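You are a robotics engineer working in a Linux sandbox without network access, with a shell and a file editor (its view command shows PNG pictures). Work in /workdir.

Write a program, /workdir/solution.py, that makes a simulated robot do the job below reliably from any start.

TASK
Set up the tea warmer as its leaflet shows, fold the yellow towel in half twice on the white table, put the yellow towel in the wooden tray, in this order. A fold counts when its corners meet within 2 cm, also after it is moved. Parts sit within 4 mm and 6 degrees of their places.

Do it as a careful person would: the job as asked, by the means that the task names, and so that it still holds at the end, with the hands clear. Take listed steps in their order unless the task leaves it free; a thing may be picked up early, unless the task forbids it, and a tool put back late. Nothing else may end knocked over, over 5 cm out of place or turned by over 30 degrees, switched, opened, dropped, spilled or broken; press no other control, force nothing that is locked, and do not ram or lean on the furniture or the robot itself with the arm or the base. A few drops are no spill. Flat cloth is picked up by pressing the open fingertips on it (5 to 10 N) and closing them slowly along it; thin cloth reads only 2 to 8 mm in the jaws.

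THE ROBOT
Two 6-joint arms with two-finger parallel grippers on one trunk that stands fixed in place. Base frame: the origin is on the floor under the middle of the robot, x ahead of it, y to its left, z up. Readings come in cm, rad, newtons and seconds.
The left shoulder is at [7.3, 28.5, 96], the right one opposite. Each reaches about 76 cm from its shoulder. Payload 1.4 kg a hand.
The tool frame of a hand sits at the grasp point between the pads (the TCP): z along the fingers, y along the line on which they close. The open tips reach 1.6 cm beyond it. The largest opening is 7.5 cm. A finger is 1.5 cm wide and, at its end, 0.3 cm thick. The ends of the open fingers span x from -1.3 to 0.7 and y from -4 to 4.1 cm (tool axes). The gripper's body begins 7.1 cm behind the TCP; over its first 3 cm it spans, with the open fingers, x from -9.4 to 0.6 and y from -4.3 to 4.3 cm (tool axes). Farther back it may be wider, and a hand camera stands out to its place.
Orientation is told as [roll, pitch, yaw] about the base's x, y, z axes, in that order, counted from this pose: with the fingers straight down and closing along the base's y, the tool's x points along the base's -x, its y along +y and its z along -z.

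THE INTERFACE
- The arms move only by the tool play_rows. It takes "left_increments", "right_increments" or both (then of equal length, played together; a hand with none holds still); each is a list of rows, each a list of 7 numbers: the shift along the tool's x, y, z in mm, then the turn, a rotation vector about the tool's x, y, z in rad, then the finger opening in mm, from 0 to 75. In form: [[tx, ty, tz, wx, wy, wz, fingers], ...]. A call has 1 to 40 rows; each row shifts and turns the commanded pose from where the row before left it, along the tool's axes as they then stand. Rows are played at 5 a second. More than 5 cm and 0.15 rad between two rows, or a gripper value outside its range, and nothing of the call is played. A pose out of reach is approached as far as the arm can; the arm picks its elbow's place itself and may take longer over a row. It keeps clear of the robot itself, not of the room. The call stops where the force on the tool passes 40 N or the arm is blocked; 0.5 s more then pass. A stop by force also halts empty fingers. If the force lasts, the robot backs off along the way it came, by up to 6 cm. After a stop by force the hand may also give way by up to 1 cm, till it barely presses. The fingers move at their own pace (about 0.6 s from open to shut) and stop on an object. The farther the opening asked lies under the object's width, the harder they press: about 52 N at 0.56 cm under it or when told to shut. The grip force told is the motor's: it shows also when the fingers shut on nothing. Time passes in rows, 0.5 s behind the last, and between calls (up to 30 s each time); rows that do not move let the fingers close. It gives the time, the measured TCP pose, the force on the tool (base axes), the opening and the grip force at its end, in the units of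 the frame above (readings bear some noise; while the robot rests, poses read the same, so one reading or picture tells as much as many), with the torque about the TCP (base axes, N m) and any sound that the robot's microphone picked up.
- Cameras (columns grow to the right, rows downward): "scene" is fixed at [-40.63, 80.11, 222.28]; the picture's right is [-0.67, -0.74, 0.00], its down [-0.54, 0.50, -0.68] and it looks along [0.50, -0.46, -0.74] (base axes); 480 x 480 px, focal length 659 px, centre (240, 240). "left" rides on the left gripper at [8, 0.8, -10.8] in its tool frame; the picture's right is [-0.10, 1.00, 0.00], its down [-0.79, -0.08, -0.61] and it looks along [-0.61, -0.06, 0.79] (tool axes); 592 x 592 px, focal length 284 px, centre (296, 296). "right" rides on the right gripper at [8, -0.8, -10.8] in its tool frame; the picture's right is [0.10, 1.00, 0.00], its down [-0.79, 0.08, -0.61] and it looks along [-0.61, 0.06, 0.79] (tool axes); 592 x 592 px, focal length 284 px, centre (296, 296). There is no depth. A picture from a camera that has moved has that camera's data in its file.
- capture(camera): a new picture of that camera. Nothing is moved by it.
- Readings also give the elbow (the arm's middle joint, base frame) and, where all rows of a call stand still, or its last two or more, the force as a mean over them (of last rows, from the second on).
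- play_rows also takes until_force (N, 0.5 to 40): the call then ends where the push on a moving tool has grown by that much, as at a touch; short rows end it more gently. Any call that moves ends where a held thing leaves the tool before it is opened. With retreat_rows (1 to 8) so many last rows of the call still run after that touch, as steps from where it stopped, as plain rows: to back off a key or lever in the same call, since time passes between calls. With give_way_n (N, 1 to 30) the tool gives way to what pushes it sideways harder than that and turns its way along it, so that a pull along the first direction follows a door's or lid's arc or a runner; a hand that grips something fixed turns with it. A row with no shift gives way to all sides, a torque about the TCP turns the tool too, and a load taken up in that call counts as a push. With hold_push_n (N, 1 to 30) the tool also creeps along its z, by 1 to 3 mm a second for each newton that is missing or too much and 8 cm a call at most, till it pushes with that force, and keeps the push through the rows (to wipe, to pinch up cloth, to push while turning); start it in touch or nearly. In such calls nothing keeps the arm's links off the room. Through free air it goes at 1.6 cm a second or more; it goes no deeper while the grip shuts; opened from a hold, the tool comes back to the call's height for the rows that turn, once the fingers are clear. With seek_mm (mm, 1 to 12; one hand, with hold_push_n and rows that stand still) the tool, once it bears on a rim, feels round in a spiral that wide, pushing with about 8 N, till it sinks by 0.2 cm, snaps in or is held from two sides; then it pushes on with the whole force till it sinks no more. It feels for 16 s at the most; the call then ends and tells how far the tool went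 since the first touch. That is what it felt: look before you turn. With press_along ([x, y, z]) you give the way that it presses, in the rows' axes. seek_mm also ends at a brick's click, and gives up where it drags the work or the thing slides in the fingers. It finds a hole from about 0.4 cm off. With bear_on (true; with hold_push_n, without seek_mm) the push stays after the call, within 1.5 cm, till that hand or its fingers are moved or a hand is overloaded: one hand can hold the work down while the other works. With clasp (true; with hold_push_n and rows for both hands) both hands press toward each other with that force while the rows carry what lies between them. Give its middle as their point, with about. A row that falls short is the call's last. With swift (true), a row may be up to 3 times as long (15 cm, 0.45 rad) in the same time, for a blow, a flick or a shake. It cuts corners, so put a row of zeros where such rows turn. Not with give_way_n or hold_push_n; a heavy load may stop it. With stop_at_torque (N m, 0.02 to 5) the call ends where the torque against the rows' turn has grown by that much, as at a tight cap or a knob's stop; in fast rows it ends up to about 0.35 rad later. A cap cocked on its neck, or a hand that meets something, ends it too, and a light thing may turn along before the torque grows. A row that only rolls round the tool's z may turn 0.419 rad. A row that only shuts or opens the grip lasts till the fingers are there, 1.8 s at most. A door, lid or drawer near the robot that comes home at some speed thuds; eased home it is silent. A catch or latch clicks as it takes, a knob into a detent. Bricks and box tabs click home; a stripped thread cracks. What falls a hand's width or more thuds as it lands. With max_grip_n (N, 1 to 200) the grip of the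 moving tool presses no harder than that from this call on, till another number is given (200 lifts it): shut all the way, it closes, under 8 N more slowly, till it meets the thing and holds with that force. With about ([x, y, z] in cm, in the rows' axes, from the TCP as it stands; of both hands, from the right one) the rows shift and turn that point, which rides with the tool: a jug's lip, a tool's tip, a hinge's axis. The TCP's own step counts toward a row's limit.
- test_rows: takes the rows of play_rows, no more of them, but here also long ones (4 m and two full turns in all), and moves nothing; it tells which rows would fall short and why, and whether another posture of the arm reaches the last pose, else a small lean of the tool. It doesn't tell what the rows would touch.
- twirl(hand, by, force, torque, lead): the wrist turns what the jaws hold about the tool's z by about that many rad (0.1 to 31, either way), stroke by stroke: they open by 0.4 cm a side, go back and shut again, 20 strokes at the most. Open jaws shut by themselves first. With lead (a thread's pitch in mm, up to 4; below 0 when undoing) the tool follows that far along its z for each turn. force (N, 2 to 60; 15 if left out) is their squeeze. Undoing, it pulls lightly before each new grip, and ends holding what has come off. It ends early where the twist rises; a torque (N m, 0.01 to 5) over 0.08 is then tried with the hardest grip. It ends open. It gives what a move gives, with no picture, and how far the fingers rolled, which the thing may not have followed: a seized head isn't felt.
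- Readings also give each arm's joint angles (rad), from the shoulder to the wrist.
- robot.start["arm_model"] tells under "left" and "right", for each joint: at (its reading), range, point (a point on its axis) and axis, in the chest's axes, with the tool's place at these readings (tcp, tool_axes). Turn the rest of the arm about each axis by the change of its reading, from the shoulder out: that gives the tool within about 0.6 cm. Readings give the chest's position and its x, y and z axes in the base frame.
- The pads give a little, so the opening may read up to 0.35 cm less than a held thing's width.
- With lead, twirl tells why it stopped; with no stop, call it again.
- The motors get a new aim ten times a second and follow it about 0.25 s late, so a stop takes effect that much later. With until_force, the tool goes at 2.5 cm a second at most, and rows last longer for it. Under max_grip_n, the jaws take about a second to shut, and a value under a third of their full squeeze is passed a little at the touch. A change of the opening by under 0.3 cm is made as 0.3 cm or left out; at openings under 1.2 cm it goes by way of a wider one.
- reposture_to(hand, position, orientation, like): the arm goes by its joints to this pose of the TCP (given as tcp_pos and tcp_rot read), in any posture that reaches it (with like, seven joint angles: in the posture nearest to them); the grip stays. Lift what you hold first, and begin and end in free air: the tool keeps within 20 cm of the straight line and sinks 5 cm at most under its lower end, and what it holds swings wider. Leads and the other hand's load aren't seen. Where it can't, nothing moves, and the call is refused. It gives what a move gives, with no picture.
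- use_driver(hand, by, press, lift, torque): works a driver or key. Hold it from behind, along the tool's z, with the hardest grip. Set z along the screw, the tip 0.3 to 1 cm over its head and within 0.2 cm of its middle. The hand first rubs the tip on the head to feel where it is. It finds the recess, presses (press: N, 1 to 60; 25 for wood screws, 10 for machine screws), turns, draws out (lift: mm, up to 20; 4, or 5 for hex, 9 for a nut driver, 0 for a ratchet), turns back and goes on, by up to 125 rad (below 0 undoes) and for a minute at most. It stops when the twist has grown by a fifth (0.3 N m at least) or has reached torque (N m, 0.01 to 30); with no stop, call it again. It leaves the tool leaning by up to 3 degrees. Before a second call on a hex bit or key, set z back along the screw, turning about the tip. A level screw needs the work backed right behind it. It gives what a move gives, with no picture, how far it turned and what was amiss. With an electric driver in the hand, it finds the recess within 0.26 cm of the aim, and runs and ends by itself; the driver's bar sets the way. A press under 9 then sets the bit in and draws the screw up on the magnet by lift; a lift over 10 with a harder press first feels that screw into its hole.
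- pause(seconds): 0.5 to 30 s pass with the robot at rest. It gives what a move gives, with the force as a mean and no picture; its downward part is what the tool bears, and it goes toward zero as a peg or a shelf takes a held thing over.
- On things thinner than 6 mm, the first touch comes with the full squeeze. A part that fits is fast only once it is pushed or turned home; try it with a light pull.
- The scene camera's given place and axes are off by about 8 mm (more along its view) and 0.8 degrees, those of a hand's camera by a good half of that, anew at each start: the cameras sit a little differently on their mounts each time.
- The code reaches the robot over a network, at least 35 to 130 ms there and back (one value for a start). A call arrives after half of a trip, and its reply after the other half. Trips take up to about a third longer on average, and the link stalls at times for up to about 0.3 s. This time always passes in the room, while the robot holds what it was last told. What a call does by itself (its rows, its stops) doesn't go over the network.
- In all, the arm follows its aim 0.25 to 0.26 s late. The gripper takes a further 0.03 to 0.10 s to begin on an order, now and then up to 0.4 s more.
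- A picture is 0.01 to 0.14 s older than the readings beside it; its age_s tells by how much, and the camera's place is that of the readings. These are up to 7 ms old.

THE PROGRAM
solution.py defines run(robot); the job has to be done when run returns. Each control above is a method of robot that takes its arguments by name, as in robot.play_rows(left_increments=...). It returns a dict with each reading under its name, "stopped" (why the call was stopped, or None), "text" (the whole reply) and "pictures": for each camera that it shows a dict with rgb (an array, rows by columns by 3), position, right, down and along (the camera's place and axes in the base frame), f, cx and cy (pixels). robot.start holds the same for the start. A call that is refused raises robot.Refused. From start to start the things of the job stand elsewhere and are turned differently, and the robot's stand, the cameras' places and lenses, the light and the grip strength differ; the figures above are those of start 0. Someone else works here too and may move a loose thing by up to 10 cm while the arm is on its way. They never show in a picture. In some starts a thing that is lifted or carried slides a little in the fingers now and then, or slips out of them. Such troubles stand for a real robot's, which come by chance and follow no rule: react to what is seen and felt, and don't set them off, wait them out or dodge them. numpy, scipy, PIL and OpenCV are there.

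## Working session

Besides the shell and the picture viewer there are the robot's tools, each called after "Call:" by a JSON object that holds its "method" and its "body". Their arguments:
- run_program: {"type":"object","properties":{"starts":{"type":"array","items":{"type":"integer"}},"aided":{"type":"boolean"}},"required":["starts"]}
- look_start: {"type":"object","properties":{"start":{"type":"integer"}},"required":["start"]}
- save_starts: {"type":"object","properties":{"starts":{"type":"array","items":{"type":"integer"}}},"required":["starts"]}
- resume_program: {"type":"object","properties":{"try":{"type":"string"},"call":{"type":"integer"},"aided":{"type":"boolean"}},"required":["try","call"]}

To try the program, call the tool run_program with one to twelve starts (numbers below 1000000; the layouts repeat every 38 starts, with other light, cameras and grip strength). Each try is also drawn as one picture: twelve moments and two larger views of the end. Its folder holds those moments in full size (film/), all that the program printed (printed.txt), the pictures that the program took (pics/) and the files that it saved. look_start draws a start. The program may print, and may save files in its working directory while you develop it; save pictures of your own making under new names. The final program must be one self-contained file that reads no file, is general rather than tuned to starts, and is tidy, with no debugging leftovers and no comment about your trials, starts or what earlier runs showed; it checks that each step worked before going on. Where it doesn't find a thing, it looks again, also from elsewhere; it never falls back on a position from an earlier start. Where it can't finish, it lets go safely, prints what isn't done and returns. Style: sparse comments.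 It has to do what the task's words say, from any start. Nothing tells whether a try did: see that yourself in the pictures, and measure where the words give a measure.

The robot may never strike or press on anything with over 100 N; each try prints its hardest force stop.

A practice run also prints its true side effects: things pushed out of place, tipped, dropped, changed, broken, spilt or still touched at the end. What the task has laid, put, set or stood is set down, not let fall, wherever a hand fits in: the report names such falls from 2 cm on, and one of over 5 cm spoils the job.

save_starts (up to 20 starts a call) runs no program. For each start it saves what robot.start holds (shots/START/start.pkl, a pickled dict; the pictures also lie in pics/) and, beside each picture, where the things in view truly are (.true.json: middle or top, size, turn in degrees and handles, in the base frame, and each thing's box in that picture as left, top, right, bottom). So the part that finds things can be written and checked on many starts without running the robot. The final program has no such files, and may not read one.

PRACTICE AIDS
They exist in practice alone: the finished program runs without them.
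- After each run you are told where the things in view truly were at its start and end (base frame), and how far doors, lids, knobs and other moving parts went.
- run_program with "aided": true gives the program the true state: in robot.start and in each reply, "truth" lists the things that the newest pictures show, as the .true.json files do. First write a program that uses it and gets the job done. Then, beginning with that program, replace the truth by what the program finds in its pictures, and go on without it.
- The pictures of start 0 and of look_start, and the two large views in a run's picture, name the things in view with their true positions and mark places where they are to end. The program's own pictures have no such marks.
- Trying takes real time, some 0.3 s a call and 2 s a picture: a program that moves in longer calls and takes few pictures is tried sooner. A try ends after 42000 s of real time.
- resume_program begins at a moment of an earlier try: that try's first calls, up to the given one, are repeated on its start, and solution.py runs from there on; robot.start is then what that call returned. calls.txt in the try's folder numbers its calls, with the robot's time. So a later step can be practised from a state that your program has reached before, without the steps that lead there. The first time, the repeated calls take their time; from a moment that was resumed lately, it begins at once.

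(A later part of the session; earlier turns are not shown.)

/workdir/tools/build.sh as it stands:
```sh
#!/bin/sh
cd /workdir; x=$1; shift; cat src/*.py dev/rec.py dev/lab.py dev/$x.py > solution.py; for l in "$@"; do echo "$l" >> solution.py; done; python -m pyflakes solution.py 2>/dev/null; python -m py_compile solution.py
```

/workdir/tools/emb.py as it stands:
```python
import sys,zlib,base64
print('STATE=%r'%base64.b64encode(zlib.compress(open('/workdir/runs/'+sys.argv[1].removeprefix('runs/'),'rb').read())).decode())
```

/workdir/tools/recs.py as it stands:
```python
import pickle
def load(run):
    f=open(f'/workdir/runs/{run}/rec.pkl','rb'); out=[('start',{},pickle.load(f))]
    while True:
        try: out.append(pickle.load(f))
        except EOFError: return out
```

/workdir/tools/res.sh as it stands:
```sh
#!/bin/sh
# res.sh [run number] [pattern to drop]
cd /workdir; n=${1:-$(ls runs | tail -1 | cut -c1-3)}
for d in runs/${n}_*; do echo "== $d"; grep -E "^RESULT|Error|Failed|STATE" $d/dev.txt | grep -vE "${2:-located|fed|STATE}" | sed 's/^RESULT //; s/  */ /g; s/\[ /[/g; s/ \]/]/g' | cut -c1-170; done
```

```bash
cd /workdir && cat src/a_core.py src/d_motion.py && cat tools/pm.py && ls runs | tail -14
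```

```text
"""Sets up the tea warmer, folds the towel twice and lays it in the tray. Lengths are in cm."""
from collections import namedtuple
from itertools import product

import cv2
import numpy as np
from scipy import ndimage
from scipy.interpolate import CubicSpline
from scipy.spatial import ConvexHull, cKDTree
from scipy.spatial.transform import Rotation as Rot

TABLE = 74.0  # the world frame is tied to the table top; the hand cameras find how far off the arms read it
UP = np.array([0.0, 0.0, 1.0])
DOWNWARD = np.diag([-1.0, 1.0, -1.0])
norm = np.linalg.norm


class Failed(Exception):
    pass


class Slipped(Exception):
    pass


class Moved(Exception):
    pass


# ---------------------------------------------------------------- poses

def pose(p, R=np.eye(3)):
    T = np.eye(4)
    T[:3, :3], T[:3, 3] = R, p
    return T


def turn(v):
    return Rot.from_rotvec(v).as_matrix()


def turn_of(R):
    return Rot.from_matrix(R).as_rotvec()


def apply(T, X):
    return np.asarray(X, float) @ T[:3, :3].T + T[:3, 3]


def inv(T):
    return pose(-T[:3, :3].T @ T[:3, 3], T[:3, :3].T)


def nudged(T, e):
    """T shifted by e[:3] and turned about its own origin by e[3:], in base axes."""
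    return pose(T[:3, 3] + e[:3], turn(e[3:]) @ T[:3, :3])


def shifted(T, d):
    return pose(T[:3, 3] + d, T[:3, :3])


def gap(A, B):
    """The nudge that takes A to B."""
    return np.r_[B[:3, 3] - A[:3, 3], turn_of(B[:3, :3] @ A[:3, :3].T)]


def raised(T, dz):
    return shifted(T, UP * dz)


def between(A, B, step=2.5):
    g = gap(A, B)
    n = int(max(norm(g[:3]) / step, norm(g[3:]) / 0.2)) + 1
    return [nudged(A, g * (i + 1) / n) for i in range(n)]


def aim(p, yaw=0.0, lean=0.0, roll=0.0):
    """Tool pose in degrees; lean tips the fingers away from the hand's camera."""
    return pose(p, Rot.from_euler('xyz', [roll, -lean, yaw], degrees=True).as_matrix() @ DOWNWARD)


def yaw_of(T):
    return np.degrees(np.arctan2(T[1, 0], T[0, 0]))


def hand_yaw(T):
    return np.degrees(np.arctan2(-T[0, 1], T[1, 1]))


def tilt_of(T):
    return np.degrees(np.arccos(min(1.0, T[2, 2])))


def wrap(angle, period=360.0):
    return (angle + period / 2) % period - period / 2


def heading(yaw):
    return np.array([np.cos(np.radians(yaw)), np.sin(np.radians(yaw)), 0.0])


def unit(v):
    return v / np.maximum(norm(v, axis=-1, keepdims=True), 1e-9)


# ---------------------------------------------------------------- arms

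class Arm:
    """Kinematics of one arm, and a linear model of how far the tool lies from its reading."""

    MASSES = (1.0, 0.8, 0.4, 0.75)
    # Spread of: joint offsets, joint sag per N m, base tilt, tool offset, base shift, and what is left over at a posture.
    SPREAD = np.r_[np.radians([0.5, 1.2, 1.2, 4.5, 2.5, 3.5, 0.01, 0.1, 0.2, 0.6, 0.8, 0.1, 0.3, 0.4]),
                   [0.15] * 3, np.radians([0.7, 0.5, 0.3]), 0.25, 0.25, 0.35, [0.1] * 3, np.radians([0.25] * 3)]

    def __init__(self, start, side):
        model = start['arm_model'][side]
        self.side = side
        self.sign = 1.0 if side == 'left' else -1.0
        self.joints = [j for j, (low, high) in enumerate(model['range']) if high > low]
        chest = pose(start['chest position'], np.array(start['chest axes']).T)
        self.at = np.array(model['at'])[self.joints]
        self.low, self.high = np.array(model['range'])[self.joints].T
        self.axes = unit(np.array(model['axis'])[self.joints]) @ chest[:3, :3].T
        self.points = apply(chest, np.array(model['point'])[self.joints])
        self.tool = chest @ pose(model['tcp'], turn(turn_of(np.array(model['tool_axes']).T)))
        self.opening, self.held, self.thing = 7.5, None, None
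        self.load, self.load_at = 0.0, np.zeros(3)
        self.errors = np.zeros(len(self.SPREAD))
        self.mount = self.white = None
        self.zero = np.zeros((6, len(self.SPREAD)))  # the arm reads its place best with the hand hanging ahead of the shoulder
        self.zero[:3, :14] = self.sensitivity(self.inverse([aim((38, 30 * self.sign, 88))])[0][0])[:3, :14]
        self.read(start)

    def read(self, reply):
        side = self.side
        self.q = np.array(reply[side + '_joint angles'])[self.joints]
        self.reading = pose(reply[side + '_tcp_pos'], Rot.from_euler('xyz', reply[side + '_tcp_rot']).as_matrix() @ DOWNWARD)
        self.force = np.array(reply[side + '_force'])
        self.width = reply[side + '_width']
        self.error_terms = self.sensitivity(self.q)

    @property
    def pose(self):
        return nudged(self.reading, self.error_terms @ self.errors)

    def persistence(self, q):
        """The share of the leftover error at the present posture that also holds at q."""
        return np.exp(-norm(q - self.q) / 0.5 - 0.02)

    def commands(self, poses):
        """The readings at which the tool truly has these poses."""
        postures = self.inverse([nudged(T, -self.error_terms @ self.errors) for T in poses])[0]
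        return [nudged(T, -self.sensitivity(q) @ np.r_[self.errors[:-6], self.errors[-6:] * self.persistence(q)])
                for T, q in zip(poses, postures)]

    def room(self, poses):
        return self.inverse([nudged(T, -self.error_terms @ self.errors) for T in poses])[1]

    def body_room(self, poses):
        """How far the camera and the hand's corners stay from the robot's own platform and shoulders."""
        marks = [(8, 0.8 * self.sign, -10.8), (0.6, 5, -8), (0.6, -5, -8)]
        X = abs(np.array([apply(nudged(T, -self.error_terms @ self.errors), marks) for T in poses]))
        platform = norm(np.maximum(X - [14.8, 44, 82.8], 0), axis=2)
        shoulder = norm(X[..., :2] - [6, 30], axis=2) - 4.4
        return (np.minimum(platform, shoulder) - [4.3, 2.7, 2.7]).min(1)

    def bearing(self, p):
        x, y = p[:2] - self.points[0, :2]
        return np.degrees(np.arctan2(y, x))

    def within_reach(self, poses, pivot=np.zeros(3)):
        """The poses, leant outward or inward as far as the arm needs."""
        poses = list(poses)
        for _ in range(10):
            leans = np.where(self.body_room(poses) < 0.3, -0.06, 0.08 * (self.room(poses) < 0.04))
            if not leans.any():
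                break
            axes = [heading(self.bearing(T[:3, 3]) * (lean > 0) - 90) * lean for T, lean in zip(poses, leans)]
            poses = [nudged(T @ pose(pivot), np.r_[0, 0, 0, axis]) @ pose(-pivot) for T, axis in zip(poses, axes)]
        return poses

    def forward(self, q):
        n = len(q)
        R, t = np.tile(np.eye(3), (n, 1, 1)), np.zeros((n, 3))
        axes, points = np.zeros((n, 6, 3)), np.zeros((n, 6, 3))
        for j, (a, p) in enumerate(zip(self.axes, self.points)):
            axes[:, j], points[:, j] = R @ a, R @ p + t
            R = R @ turn(np.outer(q[:, j] - self.at[j], a))
            t = points[:, j] - R @ p
        tcp = R @ self.tool[:3, 3] + t
        jacobian = np.concatenate([np.cross(axes, tcp[:, None] - points), axes], 2).transpose(0, 2, 1)
        return tcp, R @ self.tool[:3, :3], jacobian, axes, points

    def inverse(self, poses):
        """Joint angles for the poses, and the room (rad) left to the limits; negative when out of reach."""
        T = np.array(poses)
        offset = T[:, :2, 3] - self.points[0, :2]
        q = np.tile([0.0, 0.5, 1.4, 0.9, 1.57, 0.0], (len(T), 1))
        q[:, 0] = np.arctan2(offset[:, 1], offset[:, 0]) * self.axes[0, 2]
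        weight = np.repeat([0.1, 1.0], 3)
        for _ in range(22):
            tcp, R, J = self.forward(q)[:3]
            e = np.c_[T[:, :3, 3] - tcp, turn_of(T[:, :3, :3] @ R.transpose(0, 2, 1))] * weight
            J = J * weight[:, None]
            Jt = J.transpose(0, 2, 1)
            step = np.linalg.solve(Jt @ J + 0.003 * np.eye(6), Jt @ e[..., None])[..., 0]
            step /= np.maximum(1.0, abs(step).max(1, keepdims=True) / 0.4)
            q = np.clip(q + step, self.low - [0, 0, -0.1, 0.5, 0, 1.2], self.high + [0, 0, 0, 0.5, 0, 1.2])
        room = np.minimum(q - self.low - [0, 0, 0.2, 0, 0.3, 0], self.high - q - [0, 0, 0, 0, 0.3, 0]).min(1)
        return q, np.where(norm(e, axis=1) < 0.01, room, -1.0)

    def sensitivity(self, q):
        """Nudge of the true tool pose per unit of each error term."""
        tcp, R, J, axes, points = (v[0] for v in self.forward(q[None]))
        weights = zip(self.MASSES + (self.load,), (*points[2:5], points[5] + 4 * R[:, 2], tcp + R @ self.load_at), (2, 3, 4, 6, 6))
        torque = sum(m * 0.098 * (axes * np.cross(UP, x - points)).sum(1) * (np.arange(6) < k) for m, x, k in weights)
        tilts = np.c_[np.cross(np.eye(3)[:2], tcp - points[0]), np.eye(3)[:2]].T
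        return np.c_[J, J * torque, tilts, np.kron(np.eye(2), R), np.eye(6)[:, :3], np.eye(6)] - self.zero


def rows_between(start, stops, openings, counts):
    rows = []
    for stop, opening, n in zip(stops, openings, counts):
        R, step = start[:3, :3], gap(start, stop) / n
        for _ in range(n):
            rows.append([*map(float, R.T @ step[:3] * 10), *map(float, R.T @ step[3:]), float(opening * 10)])
            R = turn(step[3:]) @ R
        start = stop
    return rows


# ---------------------------------------------------------------- moving and looking

class Worker:
    def __init__(self, robot):
        self.robot = robot
        self.left, self.right = self.arms = [Arm(robot.start, side) for side in ('left', 'right')]
        self.world = World(self.arms)
        self.things = self.world.things

    def play(self, rows, **options):
        reply = self.robot.play_rows(**{arm.side + '_increments': r for arm, r in rows.items()}, **options)
        for arm in self.arms:
            before = arm.q
            arm.read(reply)
            if arm in rows:
                self.world.arm_moved(arm, before)
        stopped = reply['stopped'] or ('short' if len(rows) > 1 and 'out of reach' in reply['text'] else None)
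        if any(arm.held and (arm.width < 0.7 * arm.held or 'left the tool' in (stopped or '')) for arm in self.arms):
            raise Slipped
        return stopped

    def follow(self, paths, speed=4.0, **options):
        """Moves each arm through its list of poses, all in step. Gives the reason if the move was stopped."""
        paths = {arm: arm.commands(path) for arm, path in paths.items()}
        lengths = [[max(norm(g[:3]) / speed, norm(g[3:]) / min(0.12, 0.05 * speed)) for g in map(gap, [arm.reading] + path, path)]
                   for arm, path in paths.items()]
        counts = np.max(lengths, axis=0).astype(int) + 1
        rows = {arm: rows_between(arm.reading, path, [arm.opening] * len(path), counts) for arm, path in paths.items()}
        for first in range(0, counts.sum(), 40):
            stopped = self.play({arm: r[first:first + 40] for arm, r in rows.items()}, **options)
            if stopped:
                return stopped
        return None

    def reaches(self, arm, T):
        rows = rows_between(arm.reading, arm.commands([raised(T, 3), raised(T, -0.3)]), [arm.opening] * 2, [1, 1])
        return 'row 2' not in self.robot.test_rows(**{arm.side + '_increments': rows})['text']

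    def move(self, arm, T, speed=2.0, **options):
        return self.follow({arm: [T]}, speed, **options)

    def settle(self, arm, T, across=0.15, height=0.15, tries=4):
        """Trims the tool onto T. The last stretch always leads down, so that the joints' friction acts the same way."""
        for _ in range(tries):
            miss = gap(arm.pose, T)
            if norm(miss[:2]) < across and abs(miss[2]) < height and norm(miss[3:]) < 0.015:
                return
            bob = miss[2] > -0.5 and (miss[2] > height or norm(miss[:2]) > 0.25)
            self.follow({arm: [raised(T, 0.9), T] if bob else [T]}, 0.6)

    def lift(self, arm, height, speed=1.5):
        self.move(arm, arm.within_reach([raised(arm.pose, height)])[0], speed)

    def jaws(self, arm, *openings, **options):
        arm.opening, arm.held, arm.thing = openings[-1], None, None
        return self.play({arm: [[0, 0, 0, 0, 0, 0, float(10 * w)] for w in openings]}, **options)

    def travel(self, arm, T):
        """Goes up, across and down to T, no higher than needed to pass the parts."""
        start, opening, held = arm.pose, max(arm.opening, arm.width), arm.thing
        for height in max(start[2, 3], T[2, 3]) + np.arange(0, 24, 1.5):
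            over = [raised(start, height - start[2, 3]), raised(T, height - T[2, 3])]
            across = arm.within_reach(over[:1] + between(*over))
            if self.world.clearance(across, opening, held=held).min() > (2.4 if arm.load else 1.7):
                break
        path = across[:1] * 2 + across[2:-1:2] + across[-1:] * 2 + [T]
        stopped = self.follow({arm: path}, 2.5 if held else 4.9)
        log('   travel', arm.side, T[:3, 3], round(hand_yaw(T)), 'height', round(height, 1), 'miss', gap(arm.pose, T)[:3])
        return stopped

    def picture(self, arm):
        view = View(self.robot.capture(camera=arm.side)['pictures'][arm.side], arm.white)
        arm.white = view.white
        if arm.mount is None:
            mount, quality = camera_mount(view, arm.reading, arm.width)
            log('   mount', arm.side, mount[:3, 3], quality)
            arm.mount = mount
        view.pose = arm.pose @ arm.mount
        return view

    def look(self, arm, *watched):
        """Fits all known parts in a new picture. Watched parts may have shifted a little."""
        world, view = self.world, self.picture(arm)
        for thing in watched:
            world.loosen(thing, 0.12)
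        before = world.snapshot()
        met = world.fit(view, arm, world.known(), rough=True)
        view.edges_before = view.edges
        view.sizes = {thing: len(E) for thing, E in view.edges.items()}
        view.lost = [thing for thing in met if met[thing] < (0.6 if thing in watched else 0.45)]
        if view.lost:
            world.restore(before)
            for thing in sorted(view.lost, key=view.sizes.get, reverse=True):
                if view.sizes[thing] < 20:
                    break
                world.loosen(thing, 0.8)
                share = world.fit(view, arm, world.trusted(view, thing), True).get(thing, 0)
                log('     wide', thing.name, round(met[thing], 2), round(share, 2))
                if share > 0.65:
                    view.lost.remove(thing)
                    found = thing.pose
                world.restore(before)
                if thing not in view.lost:
                    thing.pose = found
                    world.loosen(thing, 0.8)
                    before = world.snapshot()
            view.lost = [thing for thing in view.lost if met[thing] < 0.45]
            met = world.fit(view, arm, world.trusted(view))
        view.met = met
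        debug_look(self, arm, view)
        return view

    def easiest(self, arm, poses, cost):
        cost = np.array(cost) + 1000 * (arm.room(poses) < 0.05) + 500 * (arm.body_room(poses) < 0.8)
        order = np.argsort(cost)[:30]
        cost[order] += 300 * (self.world.clearance([poses[i] for i in order], 7.5) < 1.5)
        return poses[order[cost[order].argmin()]]

    def viewpoint(self, arm, target, distance=24.0, yaw=0.0):
        """A pose from which the hand's camera sees the target clear of the fingers."""
        ahead = apply(arm.mount, distance * unit(np.array([0.0, -0.5, 1.0])))
        choices = [(y, lean) for y in range(-75, 76, 15) for lean in range(-10, 46, 5)]
        poses = [aim(target - aim(0, y, lean)[:3, :3] @ ahead, y, lean) for y, lean in choices]
        return self.easiest(arm, poses, [abs(y - yaw) / 4 + abs(lean - 5) for y, lean in choices])

    def overview(self, arm, points, yaw=0.0):
        """A pose from which the hand's camera sees all the points clear of the shut fingers, closely and steeply."""
        poses, cost = [], []
        for y, lean, distance, row in product(range(-60, 31, 15), range(0, 41, 10), range(22, 50, 4), (-0.5, -0.4, -0.3)):
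            R = aim(0, y, lean)[:3, :3]
            T = pose(points.mean(0) - R @ apply(arm.mount, distance * unit(np.array([0.0, row, 1.0]))), R)
            X = apply(inv(T @ arm.mount), points)
            u, v = X[:, :2].T / X[:, 2]
            if T[2, 3] > TABLE + 8 and abs(u).max() < 0.9 and v.min() > -0.92 and (v - 0.6 * abs(u)).max() < -0.17:
                poses.append(T)
                cost.append(abs(y - yaw) / 4 + abs(lean - 10) / 4 + distance / 2)
        return self.easiest(arm, poses, cost)

    def park(self, arm):
        self.travel(arm, aim((27, arm.sign * 40, 99), 0, 10))
"""pm.py cols w crop(x0,y0,x1,y1|full) run:call,call ... -> view/m.png (pictures by call number)"""
import sys,glob,cv2,numpy as np,pickle
sys.path.insert(0,'/workdir/tools')
from recs import load
cols,w=int(sys.argv[1]),int(sys.argv[2]); crop=None if sys.argv[3]=='full' else list(map(int,sys.argv[3].split(',')))
ims=[]; cv2.imwrite('/workdir/view/m.png',np.zeros((8,8,3),np.uint8))
for a in sys.argv[4:]:
    run,sel=a.split(':'); run=glob.glob(f'/workdir/runs/{run}*')[0] if '_' not in run else '/workdir/runs/'+run
    L=[l.split() for l in open(run+'/dev.txt') if l.startswith('  #') and ' capture ' in l]
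    files=sorted(glob.glob(run+'/pics/*.png'))[-len(L):]; by={int(l[0][1:]):f for l,f in zip(L,files)}; ks=sorted(by)
    for s in sel.split(','):
        if s[0]=='p': fs=[(s,glob.glob(f'{run}/plan_{int(s[1:]):03d}.jpg')[0])]
        elif '-' in s[1:]: lo,hi=s.rstrip('lrs').split('-'); fs=[(k,by[k]) for k in ks if int(lo)<=k<=int(hi) and (s[-1].isdigit() or by[k].split('_')[-1][0]==s[-1])]
        else: k=ks[int(s)] if s[0]=='-' else min(ks,key=lambda k:abs(k-int(s)+.1)); fs=[(k,by[k])]
        for k,f in fs:
            im=cv2.imread(f); h=w if not crop else w*(crop[3]-crop[1])//(crop[2]-crop[0])
            if crop and s[0]!='p' and 'scene' not in f: im=im[crop[1]:crop[3],crop[0]:crop[2]]
            if 'scene' in f: im=im[100:480,0:380]
            sc=min(w/im.shape[1],h/im.shape[0]); im=cv2.resize(im,None,fx=sc,fy=sc,interpolation=cv2.INTER_AREA if sc<1 else cv2.INTER_CUBIC)
            o=np.zeros((h,w,3),np.uint8); o[:im.shape[0],:im.shape[1]]=im[:h,:w]
            cv2.putText(o,f'{run.split("/")[-1].replace("_start","/")} #{k}{f.split("_")[-1][0] if s[0]!="p" else ""}',(3,13),0,.45,(0,0,255),1,16); ims.append(o)
ims+=[ims[0]*0]*(-len(ims)%cols)
cv2.imwrite('/workdir/view/m.png',np.vstack([np.hstack(ims[i:i+cols]) for i in range(0,len(ims),cols)]))
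072_start15
072_start21
073_start0
073_start14
073_start15
073_start19
073_start21
073_start8
074_start12
074_start14
074_start15
074_start16
074_start3
074_start34
```

```bash
cd /workdir && tools/res.sh 074 'fed|STATE|miss|rim|inside|located|stroked|released|turning|slid|touched|under|taken|turned|tail'; tools/res.sh 073 'fed|STATE|miss|rim|inside|located|stroked|released|turning|slid|touched|under|taken|turned|tail'
```

```text
== runs/074_start12
held [0.19, 0.17]
fold1 # 80 0-3 [-0.9 0.6 -1.9] 1-2 [0.2 0.9] top 3.0
tab 43.1 2.6 true [41.8 42.7] [2.31 1.71] [0.6 2.5]
scooped 0.25 3.4 [4.5 2.6 -2.9 6.1 2.4 -0.5]
far corner 15 [0.32 -1.11] [-0.34 0.38]
overhang 4.8 6.45 [1.45 -1.5] -2 0.71 back 7.0
landed [0. -0.3 1.7] [5.6 -3.6 6.9 -5.6 6.8 -6.5 6.5 -2.9]
fold2 # 109 0-3 [-0.9 -0.7 0.5] 1-2 [0.1 0.9] flap [-0.8 2.8] max 3.6 top 3.3
end # 155 0-3 [-0.3 -0.1 0.4] 1-2 [0.9 -0.3] flap [3.1 0.6] max 3.7 top 3.8
== runs/074_start14
held [0.2, 0.19]
fold1 # 87 0-3 [-0.6 0.9 -2.1] 1-2 [0.5 0.9] top 3.4
tab 55.3 2.4 true [54.1 54.7] [1.9 1.] [1.3 3.4]
scooped 0.0 3.4 [6.6 1.8 -3.1 7.1 1.2 -0.9]
far corner 23 [0.54 -0.95] [-0.35 0.21]
overhang 4.8 4.43 [-0.5 0.6] 4 0.71 back 6.9
landed [-0. -0. 1.5] [6.1 30.4 7.3 -3.6 6.8 -4.5 6.6 29.8]
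fold2 # 116 0-3 [-0.5 0.6 -2.2] 1-2 [0.5 0.9] flap [-0.7 34.15] max 34.9 top 3.2
 raise Failed('lost sight of the towel')
<run_path>.Failed: lost sight of the towel
== runs/074_start15
held [0.19, 0.19]
fold1 # 82 0-3 [-0.2 0.4 -2.1] 1-2 [0.4 0.7] top 3.2
tab 45.5 2.2 true [45. 45.2] [1.6 1.21] [1. 3.1]
scooped 0.23 3.4 [6.9 1.6 0.6 7. 0.6 0.8]
far corner 15 [0.31 -0.68] [-0.38 0.32]
overhang 4.8 6.2 [1.75 -1.4] -2 0.69 back 7.0
landed [-0.1 -0.1 1.4] [6.8 -2.8 7. -6. 6.6 -6.7 6.9 -2.6]
fold2 # 111 0-3 [-0.1 -0.2 0.3] 1-2 [0.4 0.7] flap [0.05 3.65] max 4.1 top 3.5
end # 155 0-3 [-0.2 -0.1 0.3] 1-2 [0.8 -0.4] flap [3.8 0.55] max 4.3 top 4.6
== runs/074_start16
held [0.18, 0.23]
fold1 # 85 0-3 [3.3 1.7 -2.4] 1-2 [2.3 0.9] top 4.9
tab 51.9 2.6 true [51.4 48.1] [1.73 0.13] [1.7 4.1]
scooped 0.18 3.4 [9.4 2.3 0.3 6.1 0.3 0.6]
far corner 15 [2.79 -1.07] [2.08 0.73]
overhang 4.8 5.58 [0.95 -0.55] 3 0.73 back 7.4
landed [0.1 -0.3 1.6] [9.1 -1.5 7. -4.6 4.6 -5.5 5.8 -1.8]
fold2 # 114 0-3 [3.3 0.3 -0.2] 1-2 [2.4 0.9] flap [1.65 3.4] max 6.0 top 3.5
end # 162 0-3 [0.6 -3.9 0.] 1-2 [1.1 -3.4] flap [3.55 -1.75] max 7.0 top 3.8
== runs/074_start3
held [0.19, 0.17]
fold1 # 88 0-3 [-0.2 0.5 -2.1] 1-2 [-0.1 0.6] top 3.0
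tab 52.1 2.5 true [51.4 51.6] [1.69 1.19] [0.8 2.9]
scooped 0.19 3.4 [6.4 2.9 -3.5 6.5 2.3 -0.1]
far corner 15 [0.24 -1.23] [-0.57 0.59]
overhang 4.8 5.51 [-0.15 -0.5] -8 0.3 back 6.5
landed [-0. -0.2 1.3] [11.5 13. 6.1 -7.6 6.1 -8.3 4.9 -6.8]
fold2 # 118 0-3 [6.6 19.8 -0.9] 1-2 [0. 0.7] flap [2.1 11.05] max 22.0 top 3.7
end # 162 0-3 [17.2 -1.3 1.2] 1-2 [0.6 0.] flap [9.6 0.75] max 18.5 top 4.4
== runs/074_start34
held [0.2, 0.15]
fold1 # 87 0-3 [0.1 1.9 -2.4] 1-2 [-0.1 1.4] top 5.1
tab 55.6 2.6 true [55.3 55.2] [1.54 -0.36] [1.6 4.]
scooped 0.18 3.4 [6.7 2.2 -0.1 7.1 -0.8 0.3]
far corner 15 [0.64 -0.53] [-0.29 0.82]
overhang 4.8 5.84 [0.2 -0.85] -2 0.57 back 7.4
landed [0. -0.1 1.5] [6.7 -2.4 6.4 -5.3 6.5 -6.8 -0.1 11.9]
fold2 # 117 0-3 [6.8 -14.3 -0.7] 1-2 [-0.1 1.5] flap [-3.15 10.8] max 19.9 top 4.3
end # 164 0-3 [-11.9 -11.1 -0.2] 1-2 [1.6 -0.3] flap [9.05 6.6] max 19.9 top 6.3
== runs/073_start0
held [0.2, 0.2]
fold1 # 85 0-3 [-0.3 0.8 -2.8] 1-2 [0.3 1.] top 3.8
tab 50.5 2.4 true [49.8 50.1] [1.59 0.79] [1. 3.8]
scooped 0.23 2.8 [6.9 2. 0.6 7.3 0.1 0.7]
far corner 20 [0.39 -0.51] [-0.25 0.33]
overhang 4.2 4.2 [1.55 0.] 4 0.65 back 7.3
landed [0.3 -0.5 2.] [6.2 -4. 6.5 -3.4 6.2 -4.5 6.3 -3.9]
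fold2 # 115 0-3 [-0.1 -0.1 0.3] 1-2 [0.3 1.1] flap [-0.1 0.] max 1.2 top 3.0
end # 163 0-3 [0.1 -0.7 0.3] 1-2 [1.2 -0.3] flap [0.05 0.1] max 1.2 top 3.1
== runs/073_start14
held [0.2, 0.2]
fold1 # 87 0-3 [-0.2 1.1 -2.3] 1-2 [0.2 1.] top 3.8
tab 55.2 2.3 true [54.3 54.5] [1.78 0.67] [1.5 3.8]
scooped 0.19 2.8 [7.1 2. -2. 7. 1.8 -0.7]
far corner 36 [0.42 -0.43] [-0.34 0.47]
overhang 4.2 5.83 [0.2 -1.55] 4 0.35 back 4.6
landed [0.1 -0.3 1.6] [9.2 16.4 7. -3.4 6.8 -4.3 7.2 -1.9]
fold2 # 119 0-3 [2. 18.3 -0.4] 1-2 [0.2 0.9] flap [1.3 11.1] max 20.8 top 3.5
end # 178 0-3 [15.6 -7.7 2.1] 1-2 [1. -1.] flap [10.1 -3.25] max 20.0 top 3.3
== runs/073_start15
held [0.19, 0.24]
fold1 # 83 0-3 [-0.3 2.7 -1.3] 1-2 [1.1 1.5] top 4.3
tab 45.8 2.2 true [45.6 45.9] [1.78 -0.91] [2. 3.3]
scooped 0.2 2.7 [7.2 1.5 0.7 7.4 -0.8 -0.3]
far corner 20 [0.75 -0.56] [-0.21 0.55]
overhang 4.1 3.21 [-1.75 1.15] -1 0.41 back 7.0
landed [0.1 -0.1 1.6] [6.1 -3.9 7.3 -2.8 6.3 -4.4 7.1 8.1]
fold2 # 112 0-3 [-1. -12. 0.1] 1-2 [1. 1.6] flap [-0.2 5.7] max 12.5 top 3.9
end # 156 0-3 [-11.9 1.3 0.7] 1-2 [1.8 -0.3] flap [-2.15 11.8] max 15.6 top 4.0
== runs/073_start19
held [0.2, 0.22]
fold1 # 82 0-3 [-0.3 1.7 -2.3] 1-2 [0.1 0.9] top 4.1
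tab 45.1 2.3 true [44.8 45.1] [1.72 0.] [1.8 4.1]
scooped 0.25 2.8 [7. 2.1 0.5 7.4 0.1 1.]
far corner 20 [0.3 -0.85] [-0.4 0.45]
overhang 4.2 4.49 [1.55 -0.2] 1 0.83 back 7.3
landed [0.2 -0.2 1.7] [6.6 -4.2 6.8 -3.9 6.7 -4.8 6.7 -4.3]
fold2 # 111 0-3 [-0.1 0.1 0.5] 1-2 [0.1 0.9] flap [-0.1 0.1] max 1.0 top 3.2
end # 156 0-3 [-0.4 0.5 0.5] 1-2 [1.2 -0.2] flap [-0.3 0.35] max 1.6 top 4.0
== runs/073_start21
held [0.18, 0.22]
fold1 # 84 0-3 [0.2 2. -1.7] 1-2 [-0.4 0.8] top 3.9
tab 39.1 1.9 true [39.1 38.9] [1.71 -0.29] [2.2 3.9]
scooped 0.18 2.4 [7.4 1.7 0.1 7.4 -0.6 0.7]
far corner 20 [0.54 -1.2] [-0.17 0.37]
overhang 3.8 3.25 [-0.7 0.75] 3 0.64 back 7.4
landed [-0. -0.3 1.7] [7.1 -2.9 6.2 -2.7 6.6 -3.5 6.9 -2.9]
fold2 # 113 0-3 [0.3 0. 0.3] 1-2 [-0.6 0.6] flap [0.65 0.4] max 1.3 top 4.3
end # 160 0-3 [-0.1 -0.7 0.3] 1-2 [1. -0.5] flap [0.15 -0.2] max 1.1 top 4.0
== runs/073_start8
held [0.19, 0.19]
fold1 # 84 0-3 [-0.5 0.6 -2.1] 1-2 [-0.5 0.6] top 3.2
tab 56.5 2.3 true [55.5 56.] [1.82 1.2] [1.1 3.2]
scooped 0.26 2.8 [6.6 2. 0.8 7.1 0.7 1.1]
far corner 36 [0.83 -1.16] [-0.01 0.57]
overhang 4.2 3.45 [-0. 0.85] 2 0.52 back 4.6
landed [0. -0.2 1.4] [6.9 -2.2 6.3 -2.6 6.7 -3.3 7.3 -2.]
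fold2 # 113 0-3 [-0.4 -0.2 0.2] 1-2 [-0.4 0.7] flap [0.6 0.85] max 1.5 top 2.7
end # 162 0-3 [0. 0.3 0.3] 1-2 [0.9 0.] flap [0.95 -0.45] max 1.6 top 3.4
```

```bash
cd /workdir && for s in 14 3 12 34; do grep -nE "capture|tab|scooped" runs/074_start$s/dev.txt | sed -n '/tab/,/scooped/p' | cut -c1-100; done; sed -n '/RESULT tab/,/RESULT scooped/p' runs/074_start3/dev.txt | cut -c1-220
```

```text
186:RESULT tab 55.3 2.4 true [54.1 54.7] [1.9 1. ] [1.3 3.4]
189:  #93 capture {'camera': 'left'} 0.5s
194:  #97 capture {'camera': 'left'} 0.6s
196:RESULT scooped 0.0 3.4 [ 6.6  1.8 -3.1  7.1  1.2 -0.9]
190:RESULT tab 52.1 2.5 true [51.4 51.6] [1.69 1.19] [0.8 2.9]
193:  #94 capture {'camera': 'left'} 0.5s
199:  #99 capture {'camera': 'left'} 0.7s
201:RESULT scooped 0.19 3.4 [ 6.4  2.9 -3.5  6.5  2.3 -0.1]
178:RESULT tab 43.1 2.6 true [41.8 42.7] [2.31 1.71] [0.6 2.5]
181:  #86 capture {'camera': 'left'} 0.7s
186:  #90 capture {'camera': 'left'} 0.9s
188:RESULT scooped 0.25 3.4 [ 4.5  2.6 -2.9  6.1  2.4 -0.5]
192:RESULT tab 55.6 2.6 true [55.3 55.2] [ 1.54 -0.36] [1.6 4. ]
195:  #93 capture {'camera': 'left'} 0.5s
201:  #98 capture {'camera': 'left'} 0.7s
203:RESULT scooped 0.18 3.4 [ 6.7  2.2 -0.1  7.1 -0.8  0.3]
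RESULT tab 52.1 2.5 true [51.4 51.6] [1.69 1.19] [0.8 2.9]
  #93 t157 l n24 [44.53 40.76 82.91] [-50. -12.  14.] F [0.6, 0.8, 0.4] w 3.6 0.0    3.5s
   travel left [44.62 41.22 83.59] -1 height 83.6 miss [0.26 0.01 0.35]
  #94 capture {'camera': 'left'} 0.5s
     met warme:0.66/107 teapo:0.57/60 teali:0.88/8 infus:0.53/17 tray:0.81/131  
  #95 t159 l n3 [44.62 38.24 79.26] [-50. -13.  15.] F [0.0, 0.3, 0.6] w 3.6 0.2    0.8s
  #96 t160 l n4 [44.61 38.04 77.18] [-51. -12.  16.] F [0.7, 0.0, 0.2] w 3.6 0.1    0.9s
  #97 t161 l n1 [44.49 37.89 76.97] [-51. -12.  15.] F [-1.4, 0.0, 1.3] w 3.6 0.1    0.7s
  #98 t164 l n12 [44.45 34.15 78.75] [-51. -12.  15.] F [0.6, 1.0, 0.3] w 3.6 0.1    8.6s
  #99 capture {'camera': 'left'} 0.7s
  #100 t168 l n10 [44.43 34.15 78.79] [-51. -11.  15.] F [0.4, 0.7, -0.8] w 0.19 56.8 {'max_grip_n': 200}   10.8s
RESULT scooped 0.19 3.4 [ 6.4  2.9 -3.5  6.5  2.3 -0.1]
```

```bash
cd /workdir && python tools/pm.py 4 400 full 074_start3:92,94,99,102 074_start14:91,93,97,100 074_start12:84,86,90,93 074_start34:91,93,98,101
```

```text
(no output)
```

View /workdir/view/m.png

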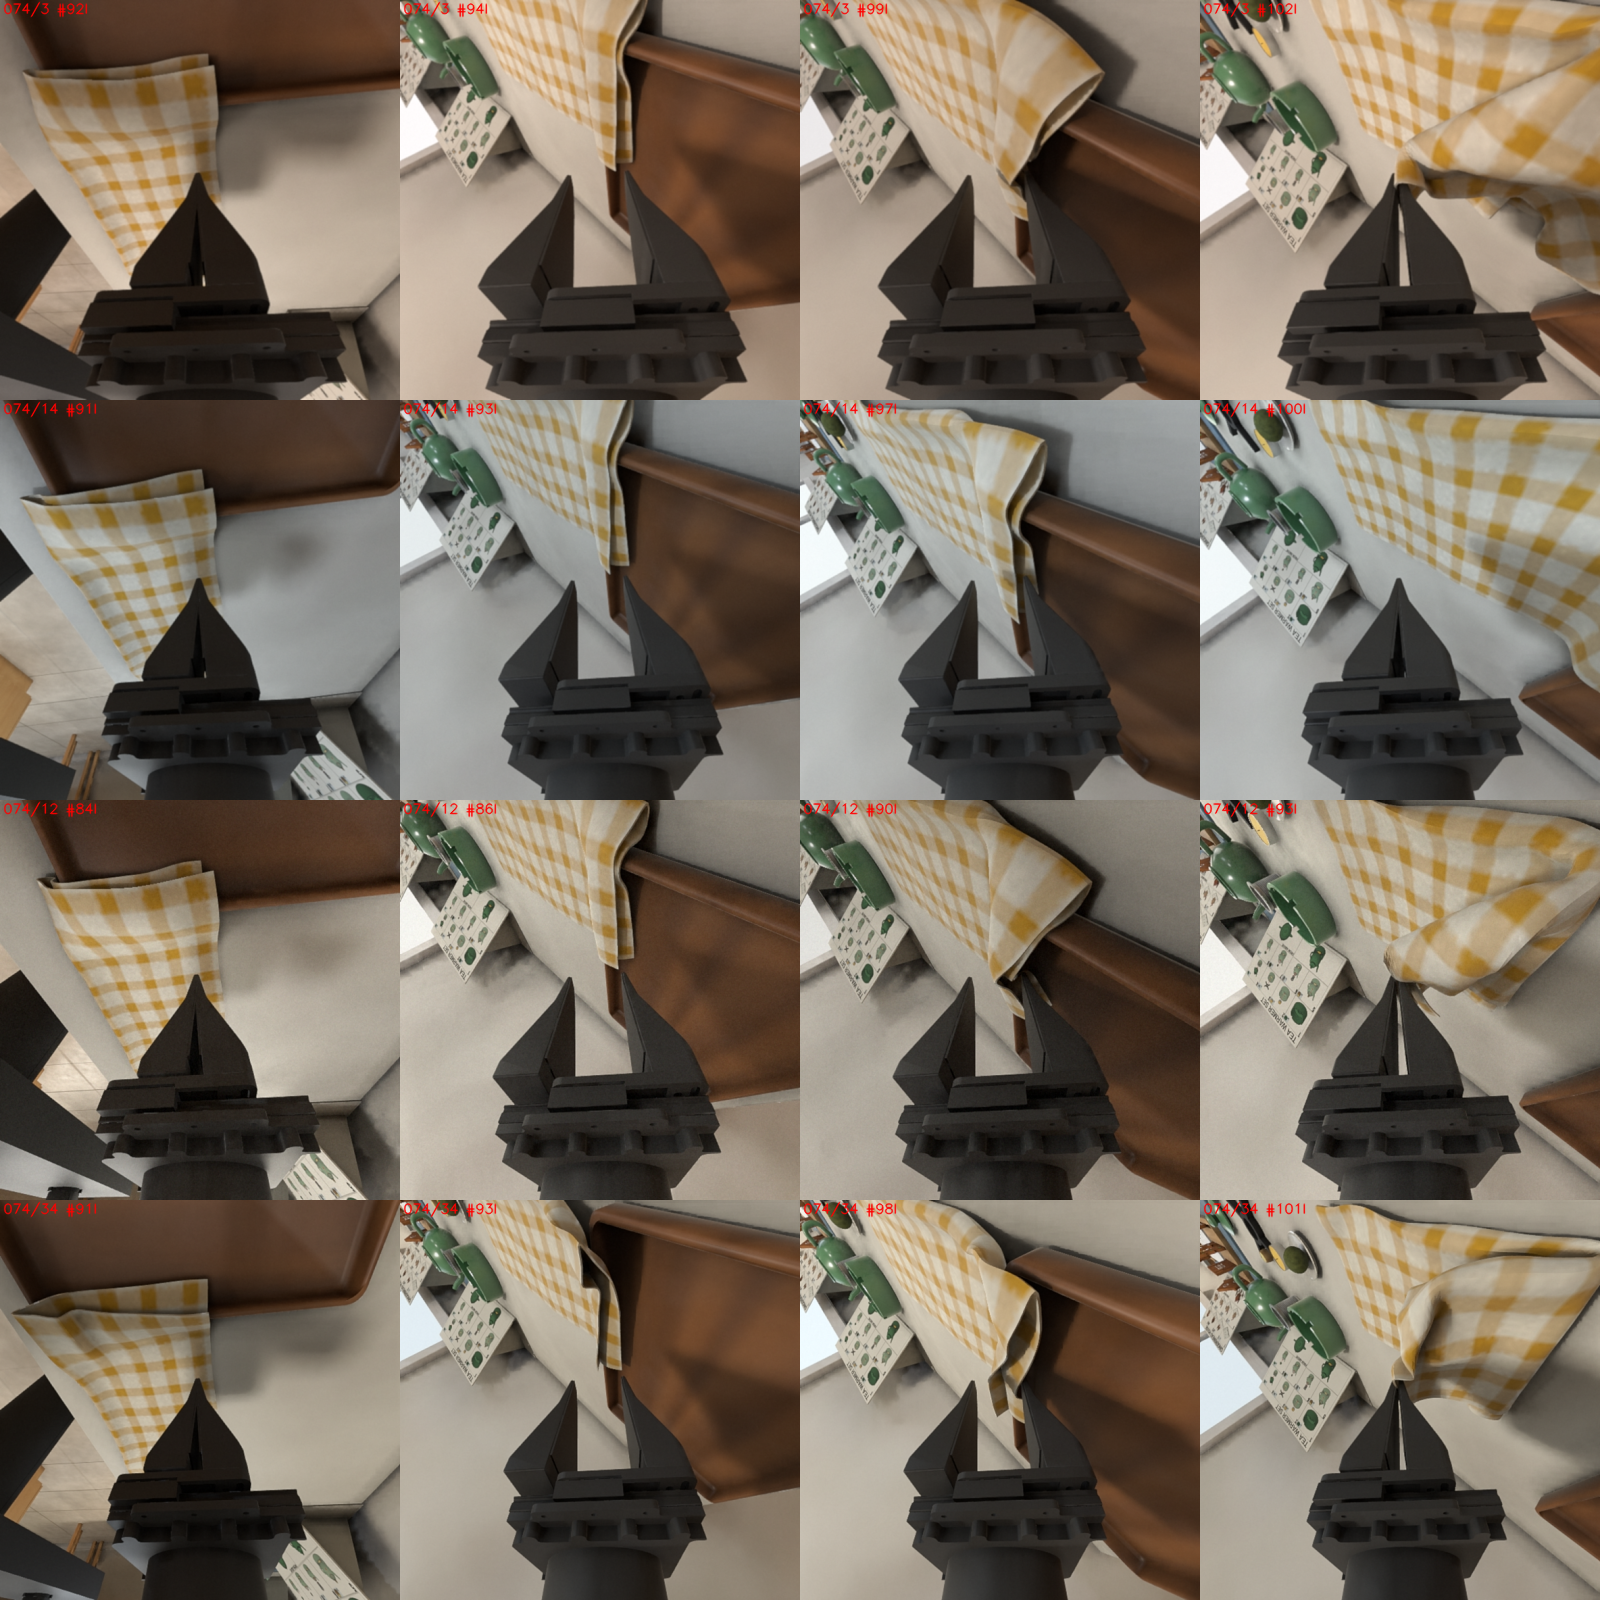

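```bash
cd /workdir && ls -lt dev | head -60; cat dev/x15.py; cat dev/v3.txt; cat tools/rb.sh; cat dev/rec.py
```

```text
total 496940
-rw-r--r-- 1 agent agent       663 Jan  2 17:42 y8.py
-rw-r--r-- 1 agent agent      1224 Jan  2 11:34 y7.py
-rw-r--r-- 1 agent agent     25408 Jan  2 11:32 call_068_start34.pkl
-rw-r--r-- 1 agent agent     19927 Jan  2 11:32 call_068_start3.pkl
-rw-r--r-- 1 agent agent     23223 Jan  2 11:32 call_069_start19.pkl
-rw-r--r-- 1 agent agent     21194 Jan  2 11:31 call_069_start8.pkl
-rw-r--r-- 1 agent agent     24277 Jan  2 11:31 call_069_start15.pkl
-rw-r--r-- 1 agent agent     17125 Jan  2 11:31 call_069_start21.pkl
-rw-r--r-- 1 agent agent     17876 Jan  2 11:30 call_069_start14.pkl
-rw-r--r-- 1 agent agent     16516 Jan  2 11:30 call_069_start0.pkl
-rw-r--r-- 1 agent agent      2079 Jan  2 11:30 y3l.py
-rw-r--r-- 1 agent agent       969 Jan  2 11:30 y6.py
-rw-r--r-- 1 agent agent      1226 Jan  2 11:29 y5.py
-rw-r--r-- 1 agent agent      2147 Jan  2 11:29 y4.py
-rw-r--r-- 1 agent agent     32066 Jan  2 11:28 cal_072_start15.pkl
-rw-r--r-- 1 agent agent     29271 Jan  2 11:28 cal_072_start21.pkl
-rw-r--r-- 1 agent agent     31914 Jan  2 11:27 cal_072_start0.pkl
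-rw-r--r-- 1 agent agent     31618 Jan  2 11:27 cal_072_start14.pkl
-rw-r--r-- 1 agent agent      1901 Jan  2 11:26 y3.py
-rw-r--r-- 1 agent agent       841 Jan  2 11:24 x18.py
drwxr-xr-x 2 agent agent      4096 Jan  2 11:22 src_071
-rw-r--r-- 1 agent agent      1516 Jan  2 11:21 y2.py
-rw-r--r-- 1 agent agent      1443 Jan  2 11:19 y1.py
-rw-r--r-- 1 agent agent       783 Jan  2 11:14 v3.txt
-rw-r--r-- 1 agent agent      4274 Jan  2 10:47 lab.py
-rw-r--r-- 1 agent agent      1117 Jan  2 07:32 x13.py
-rw-r--r-- 1 agent agent       876 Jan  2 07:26 v2.txt
-rw-r--r-- 1 agent agent     24452 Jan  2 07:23 g_towel_065.txt
-rw-r--r-- 1 agent agent       554 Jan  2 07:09 v1.txt
-rw-r--r-- 1 agent agent     23684 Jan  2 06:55 g_towel_060.txt
-rw-r--r-- 1 agent agent    101841 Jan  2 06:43 sol_058.txt
-rw-r--r-- 1 agent agent       558 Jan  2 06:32 x15.py
-rw-r--r-- 1 agent agent     20963 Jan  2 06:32 g_towel_056.txt
-rw-r--r-- 1 agent agent     19958 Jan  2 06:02 g_towel_055.txt
-rw-r--r-- 1 agent agent      1506 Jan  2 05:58 x17.py
-rw-r--r-- 1 agent agent      1437 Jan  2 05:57 g7.py
-rw-r--r-- 1 agent agent      1019 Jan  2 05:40 x16.py
-rw-r--r-- 1 agent agent      4408 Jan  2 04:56 rec.py
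-rw-r--r-- 1 agent agent     14698 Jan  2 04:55 g_towel_044.txt
-rw-r--r-- 1 agent agent      1605 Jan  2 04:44 g6.py
-rw-r--r-- 1 agent agent      4740 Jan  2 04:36 f_cloth_041.txt
-rw-r--r-- 1 agent agent     13417 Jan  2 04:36 g_towel_041.txt
-rw-r--r-- 1 agent agent      1607 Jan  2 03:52 g5.py
-rw-r--r-- 1 agent agent      1362 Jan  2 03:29 x14.py
-rw-r--r-- 1 agent agent     11960 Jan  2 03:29 g_towel_035.txt
-rw-r--r-- 1 agent agent     11111 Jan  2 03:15 g_towel_034.txt
-rw-r--r-- 1 agent agent     11031 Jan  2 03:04 g_towel_033.txt
-rw-r--r-- 1 agent agent     10141 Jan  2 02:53 g_towel_030.txt
-rw-r--r-- 1 agent agent       948 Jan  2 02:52 g4.py
-rw-r--r-- 1 agent agent      2708 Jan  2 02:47 x12.py
-rw-r--r-- 1 agent agent      4896 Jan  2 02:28 x11.py
-rw-r--r-- 1 agent agent     11705 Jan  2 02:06 g_towel_027.txt
-rw-r--r-- 1 agent agent       762 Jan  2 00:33 g3.py
-rw-r--r-- 1 agent agent      2979 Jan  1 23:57 x10.py
-rw-r--r-- 1 agent agent      2810 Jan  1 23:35 x9.py
-rw-r--r-- 1 agent agent       641 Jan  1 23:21 g2.py
-rw-r--r-- 1 agent agent       399 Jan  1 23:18 x8.py
-rw-r--r-- 1 agent agent      1038 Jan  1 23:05 x7.py
-rw-r--r-- 1 agent agent      2081 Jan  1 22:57 x6.py
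def run(robot):
    robot = Rec(robot)
    try:
        w = load_state(robot, STATE); pretend(w); t = Towel(w); t.corners = w.corners
        unkeep(t, w)
        L, R = w.arms; arm = L
        def keep(name): w.corners = t.corners; w.keep = t.brink, pack_sheet(t.sheet); save_state(w, name)
        def look(tag):
            t.survey(.8, 1); result(t, tag); log('RESULT   ', truth_of(t)[0].ravel().round(1))
        g = dict(globals(), **locals()); exec(V, g)
    except Exception:
        log(traceback.format_exc()); print(traceback.format_exc()[-100:])
V='''
arms = w.arms
def mark(tag):
    debug_picture(t, L); C = truth_of(t)[0]; a, b = tip_of(L), tip_of(R)
    log('RESULT', tag, 'L', (a[0] - C[0, 0]).round(1), (C[3, 0] - a[0]).round(1), 'R', (b[0] - C[1, 0]).round(1), (C[2, 0] - b[0]).round(1), 'z', (C[:, 2] - 74).round(1), 'tips', np.round([a[2] - 74, b[2] - 74], 2), 'roll', np.degrees([x.pose[2, 1] for x in arms]).round(1), [x.width for x in arms], 'dx', np.round([a[0], b[0]], 2))
for a in arms: a.opening = NARROW
mark('narrow'); t.ease(arms, 0.65); mark('eased'); debug_picture(t, R)
for o in (1.6, 0.8, 0): t.slide_jaws(arms, o); mark(o); debug_picture(t, R)
G = {a: a.pose for a in arms}
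for z in (9, 18): w.follow({a: a.within_reach([raised(G[a], z)], FINGERTIP) for a in arms}, 1.8); mark(z); debug_picture(t, R)
'''
#!/bin/sh
# rb.sh xN run/state.pkl [lines]
cd /workdir; x=$1; st=$2; shift; shift; tools/build.sh $x "$@"; python tools/emb.py $st >> solution.py


# ======== development wrapper ========
import pickle, time, traceback
np.set_printoptions(precision=2, suppress=True, linewidth=220)
_LOG = open('dev.txt', 'w', buffering=1)
def log(*a): print(*a, file=_LOG)
def _strip(r):
    r = dict(r)
    if 'pictures' in r: r['pictures'] = {c: {k: v for k, v in p.items() if k != 'rgb'} for c, p in r['pictures'].items()}
    return r
class Rec:
    def __init__(s, robot):
        s.r = robot; s.start = robot.start; s.Refused = robot.Refused; s.n = 0; s.truth = {}
        s.f = open('rec.pkl', 'wb'); pickle.dump(robot.start, s.f); s.note(robot.start)
    def note(s, r):
        s.seen = [t['name'] for t in r.get('truth') or []]
        for t in r.get('truth') or []: s.truth[t['name']] = t
    def __getattr__(s, name):
        def call(**k):
            t = time.time(); s.n += 1
            r = getattr(s.r, name)(**k); s.note(r)
            pickle.dump((name, k, _strip(r)), s.f); s.f.flush()
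            if name == 'play_rows':
                o = {a: b for a, b in k.items() if 'incre' not in a and a != 'press_along'}
                for h in ('left', 'right'):
                    if h + '_increments' in k:
                        log(f'  #{s.n} t{r["clock"]:.0f} {h[0]} n{len(k[h+"_increments"])}', np.array(r[h + '_tcp_pos']), np.degrees(r[h + '_tcp_rot']).round(0), 'F', r[h + '_force'], 'w', r[h + '_width'], r[h + '_finger_force'], o or '', (r['stopped'] or (r['text'].split('arm can: ')[1] if 'arm can: ' in r['text'] else ''))[:75], r.get('sound') or '', f'{time.time()-t:.1f}s')
            else: log(f'  #{s.n}', name, k, f'{time.time()-t:.1f}s')
            return r
        return call
_NAMES={'green tea warmer':'warmer','tealight':'tealight','cross grate':'grate','green teapot':'teapot','ginger piece':'ginger','steel infuser':'infuser','blooming tea ball':'ball','green teapot lid':'lid'}
def _overlay(view):
    im = view.rgb[:400].copy()
    for th, E in view.edges_before.items():
        if th.pose is None: continue
        T = th.place; u, n, a = image_normals(view, apply(T, E[:, :3]), E[:, 3:6] @ T[:3, :3].T)
        e, b = edge_offsets(view.image, u, n, E[:, 6:], np.full(len(E), 3.)); ok = (b > .04) & (abs(e) < .6 + 1.5 * np.hypot(.35, .025 * norm(a, axis=1)))
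        for q, k in zip(u, ok): cv2.circle(im, (int(q[0]), int(q[1])), 1, (0, 0, 255) if k else (255, 0, 0), -1)
    return im
def debug_look(worker, arm, view):
    log('     met', ' '.join(f'{t.name[:5]}:{m:.2f}/{len(view.edges.get(t, []))}' for t, m in view.met.items()), 'lost' if view.lost else '', [t.name for t in view.lost] or '')
    cv2.imwrite(f'ov_{worker.robot.n:03d}.jpg', _overlay(view)[..., ::-1], [1, 88])
def log_truth(robot, worker):
    T = {_NAMES[n]: t for n, t in robot.truth.items() if n in _NAMES}
    if 'warmer' in T:
        w = np.array(T['warmer']['centre']); out = []
        for n, z in dict(tealight=-1.1, grate=2.3, teapot=7.3, ginger=4.2, infuser=8.9, ball=7.6, lid=13.0).items():
            if n in T:
                d = np.array(T[n]['centre']) - w - [0, 0, z] - (.18 * heading(T[n]['yaw']) if n == 'teapot' else 0)
                if norm(d[:2]) < 5: out.append(f"{n[:5]}:{d[0]:.1f},{d[1]:.1f},{d[2]:.1f}" + (f" y{wrap(T[n]['yaw'] - T['warmer']['yaw'], 90):.0f}" if n in ('grate', 'teapot') else '') + (f" t{T[n]['tilt']}" if T[n]['tilt'] else ''))
        log('TRUTH', ' | '.join(out))
def save_state(worker, name='state.pkl'):
    keys = ('errors', 'mount', 'white', 'opening', 'held')
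    pickle.dump(dict(n=worker.robot.n, start={k: v for k, v in worker.robot.start.items() if k != 'pictures'}, cov=worker.world.cov, corners=getattr(worker, 'corners', None), keep=getattr(worker, 'keep', None), arms=[{k: getattr(a, k) for k in keys} for a in worker.arms], things={n: t.pose for n, t in worker.things.items()}), open(name, 'wb'))
    log('STATE', name, 'call', worker.robot.n)
def load_state(robot, path):
    import base64, zlib; S = pickle.loads(zlib.decompress(base64.b64decode(path))); now = robot.start; robot.start = S['start']
    worker = Worker(robot); worker.world.cov = S['cov']; worker.corners = S.get('corners'); worker.keep = S.get('keep')
    for a, d in zip(worker.arms, S['arms']):
        a.__dict__.update(d)
        if a.side + '_tcp_pos' in now: a.read(now)
    for n, T in S['things'].items(): worker.things[n].pose = T
    robot.start = dict(S['start'], **now); robot.n = S['n']
    return worker
```

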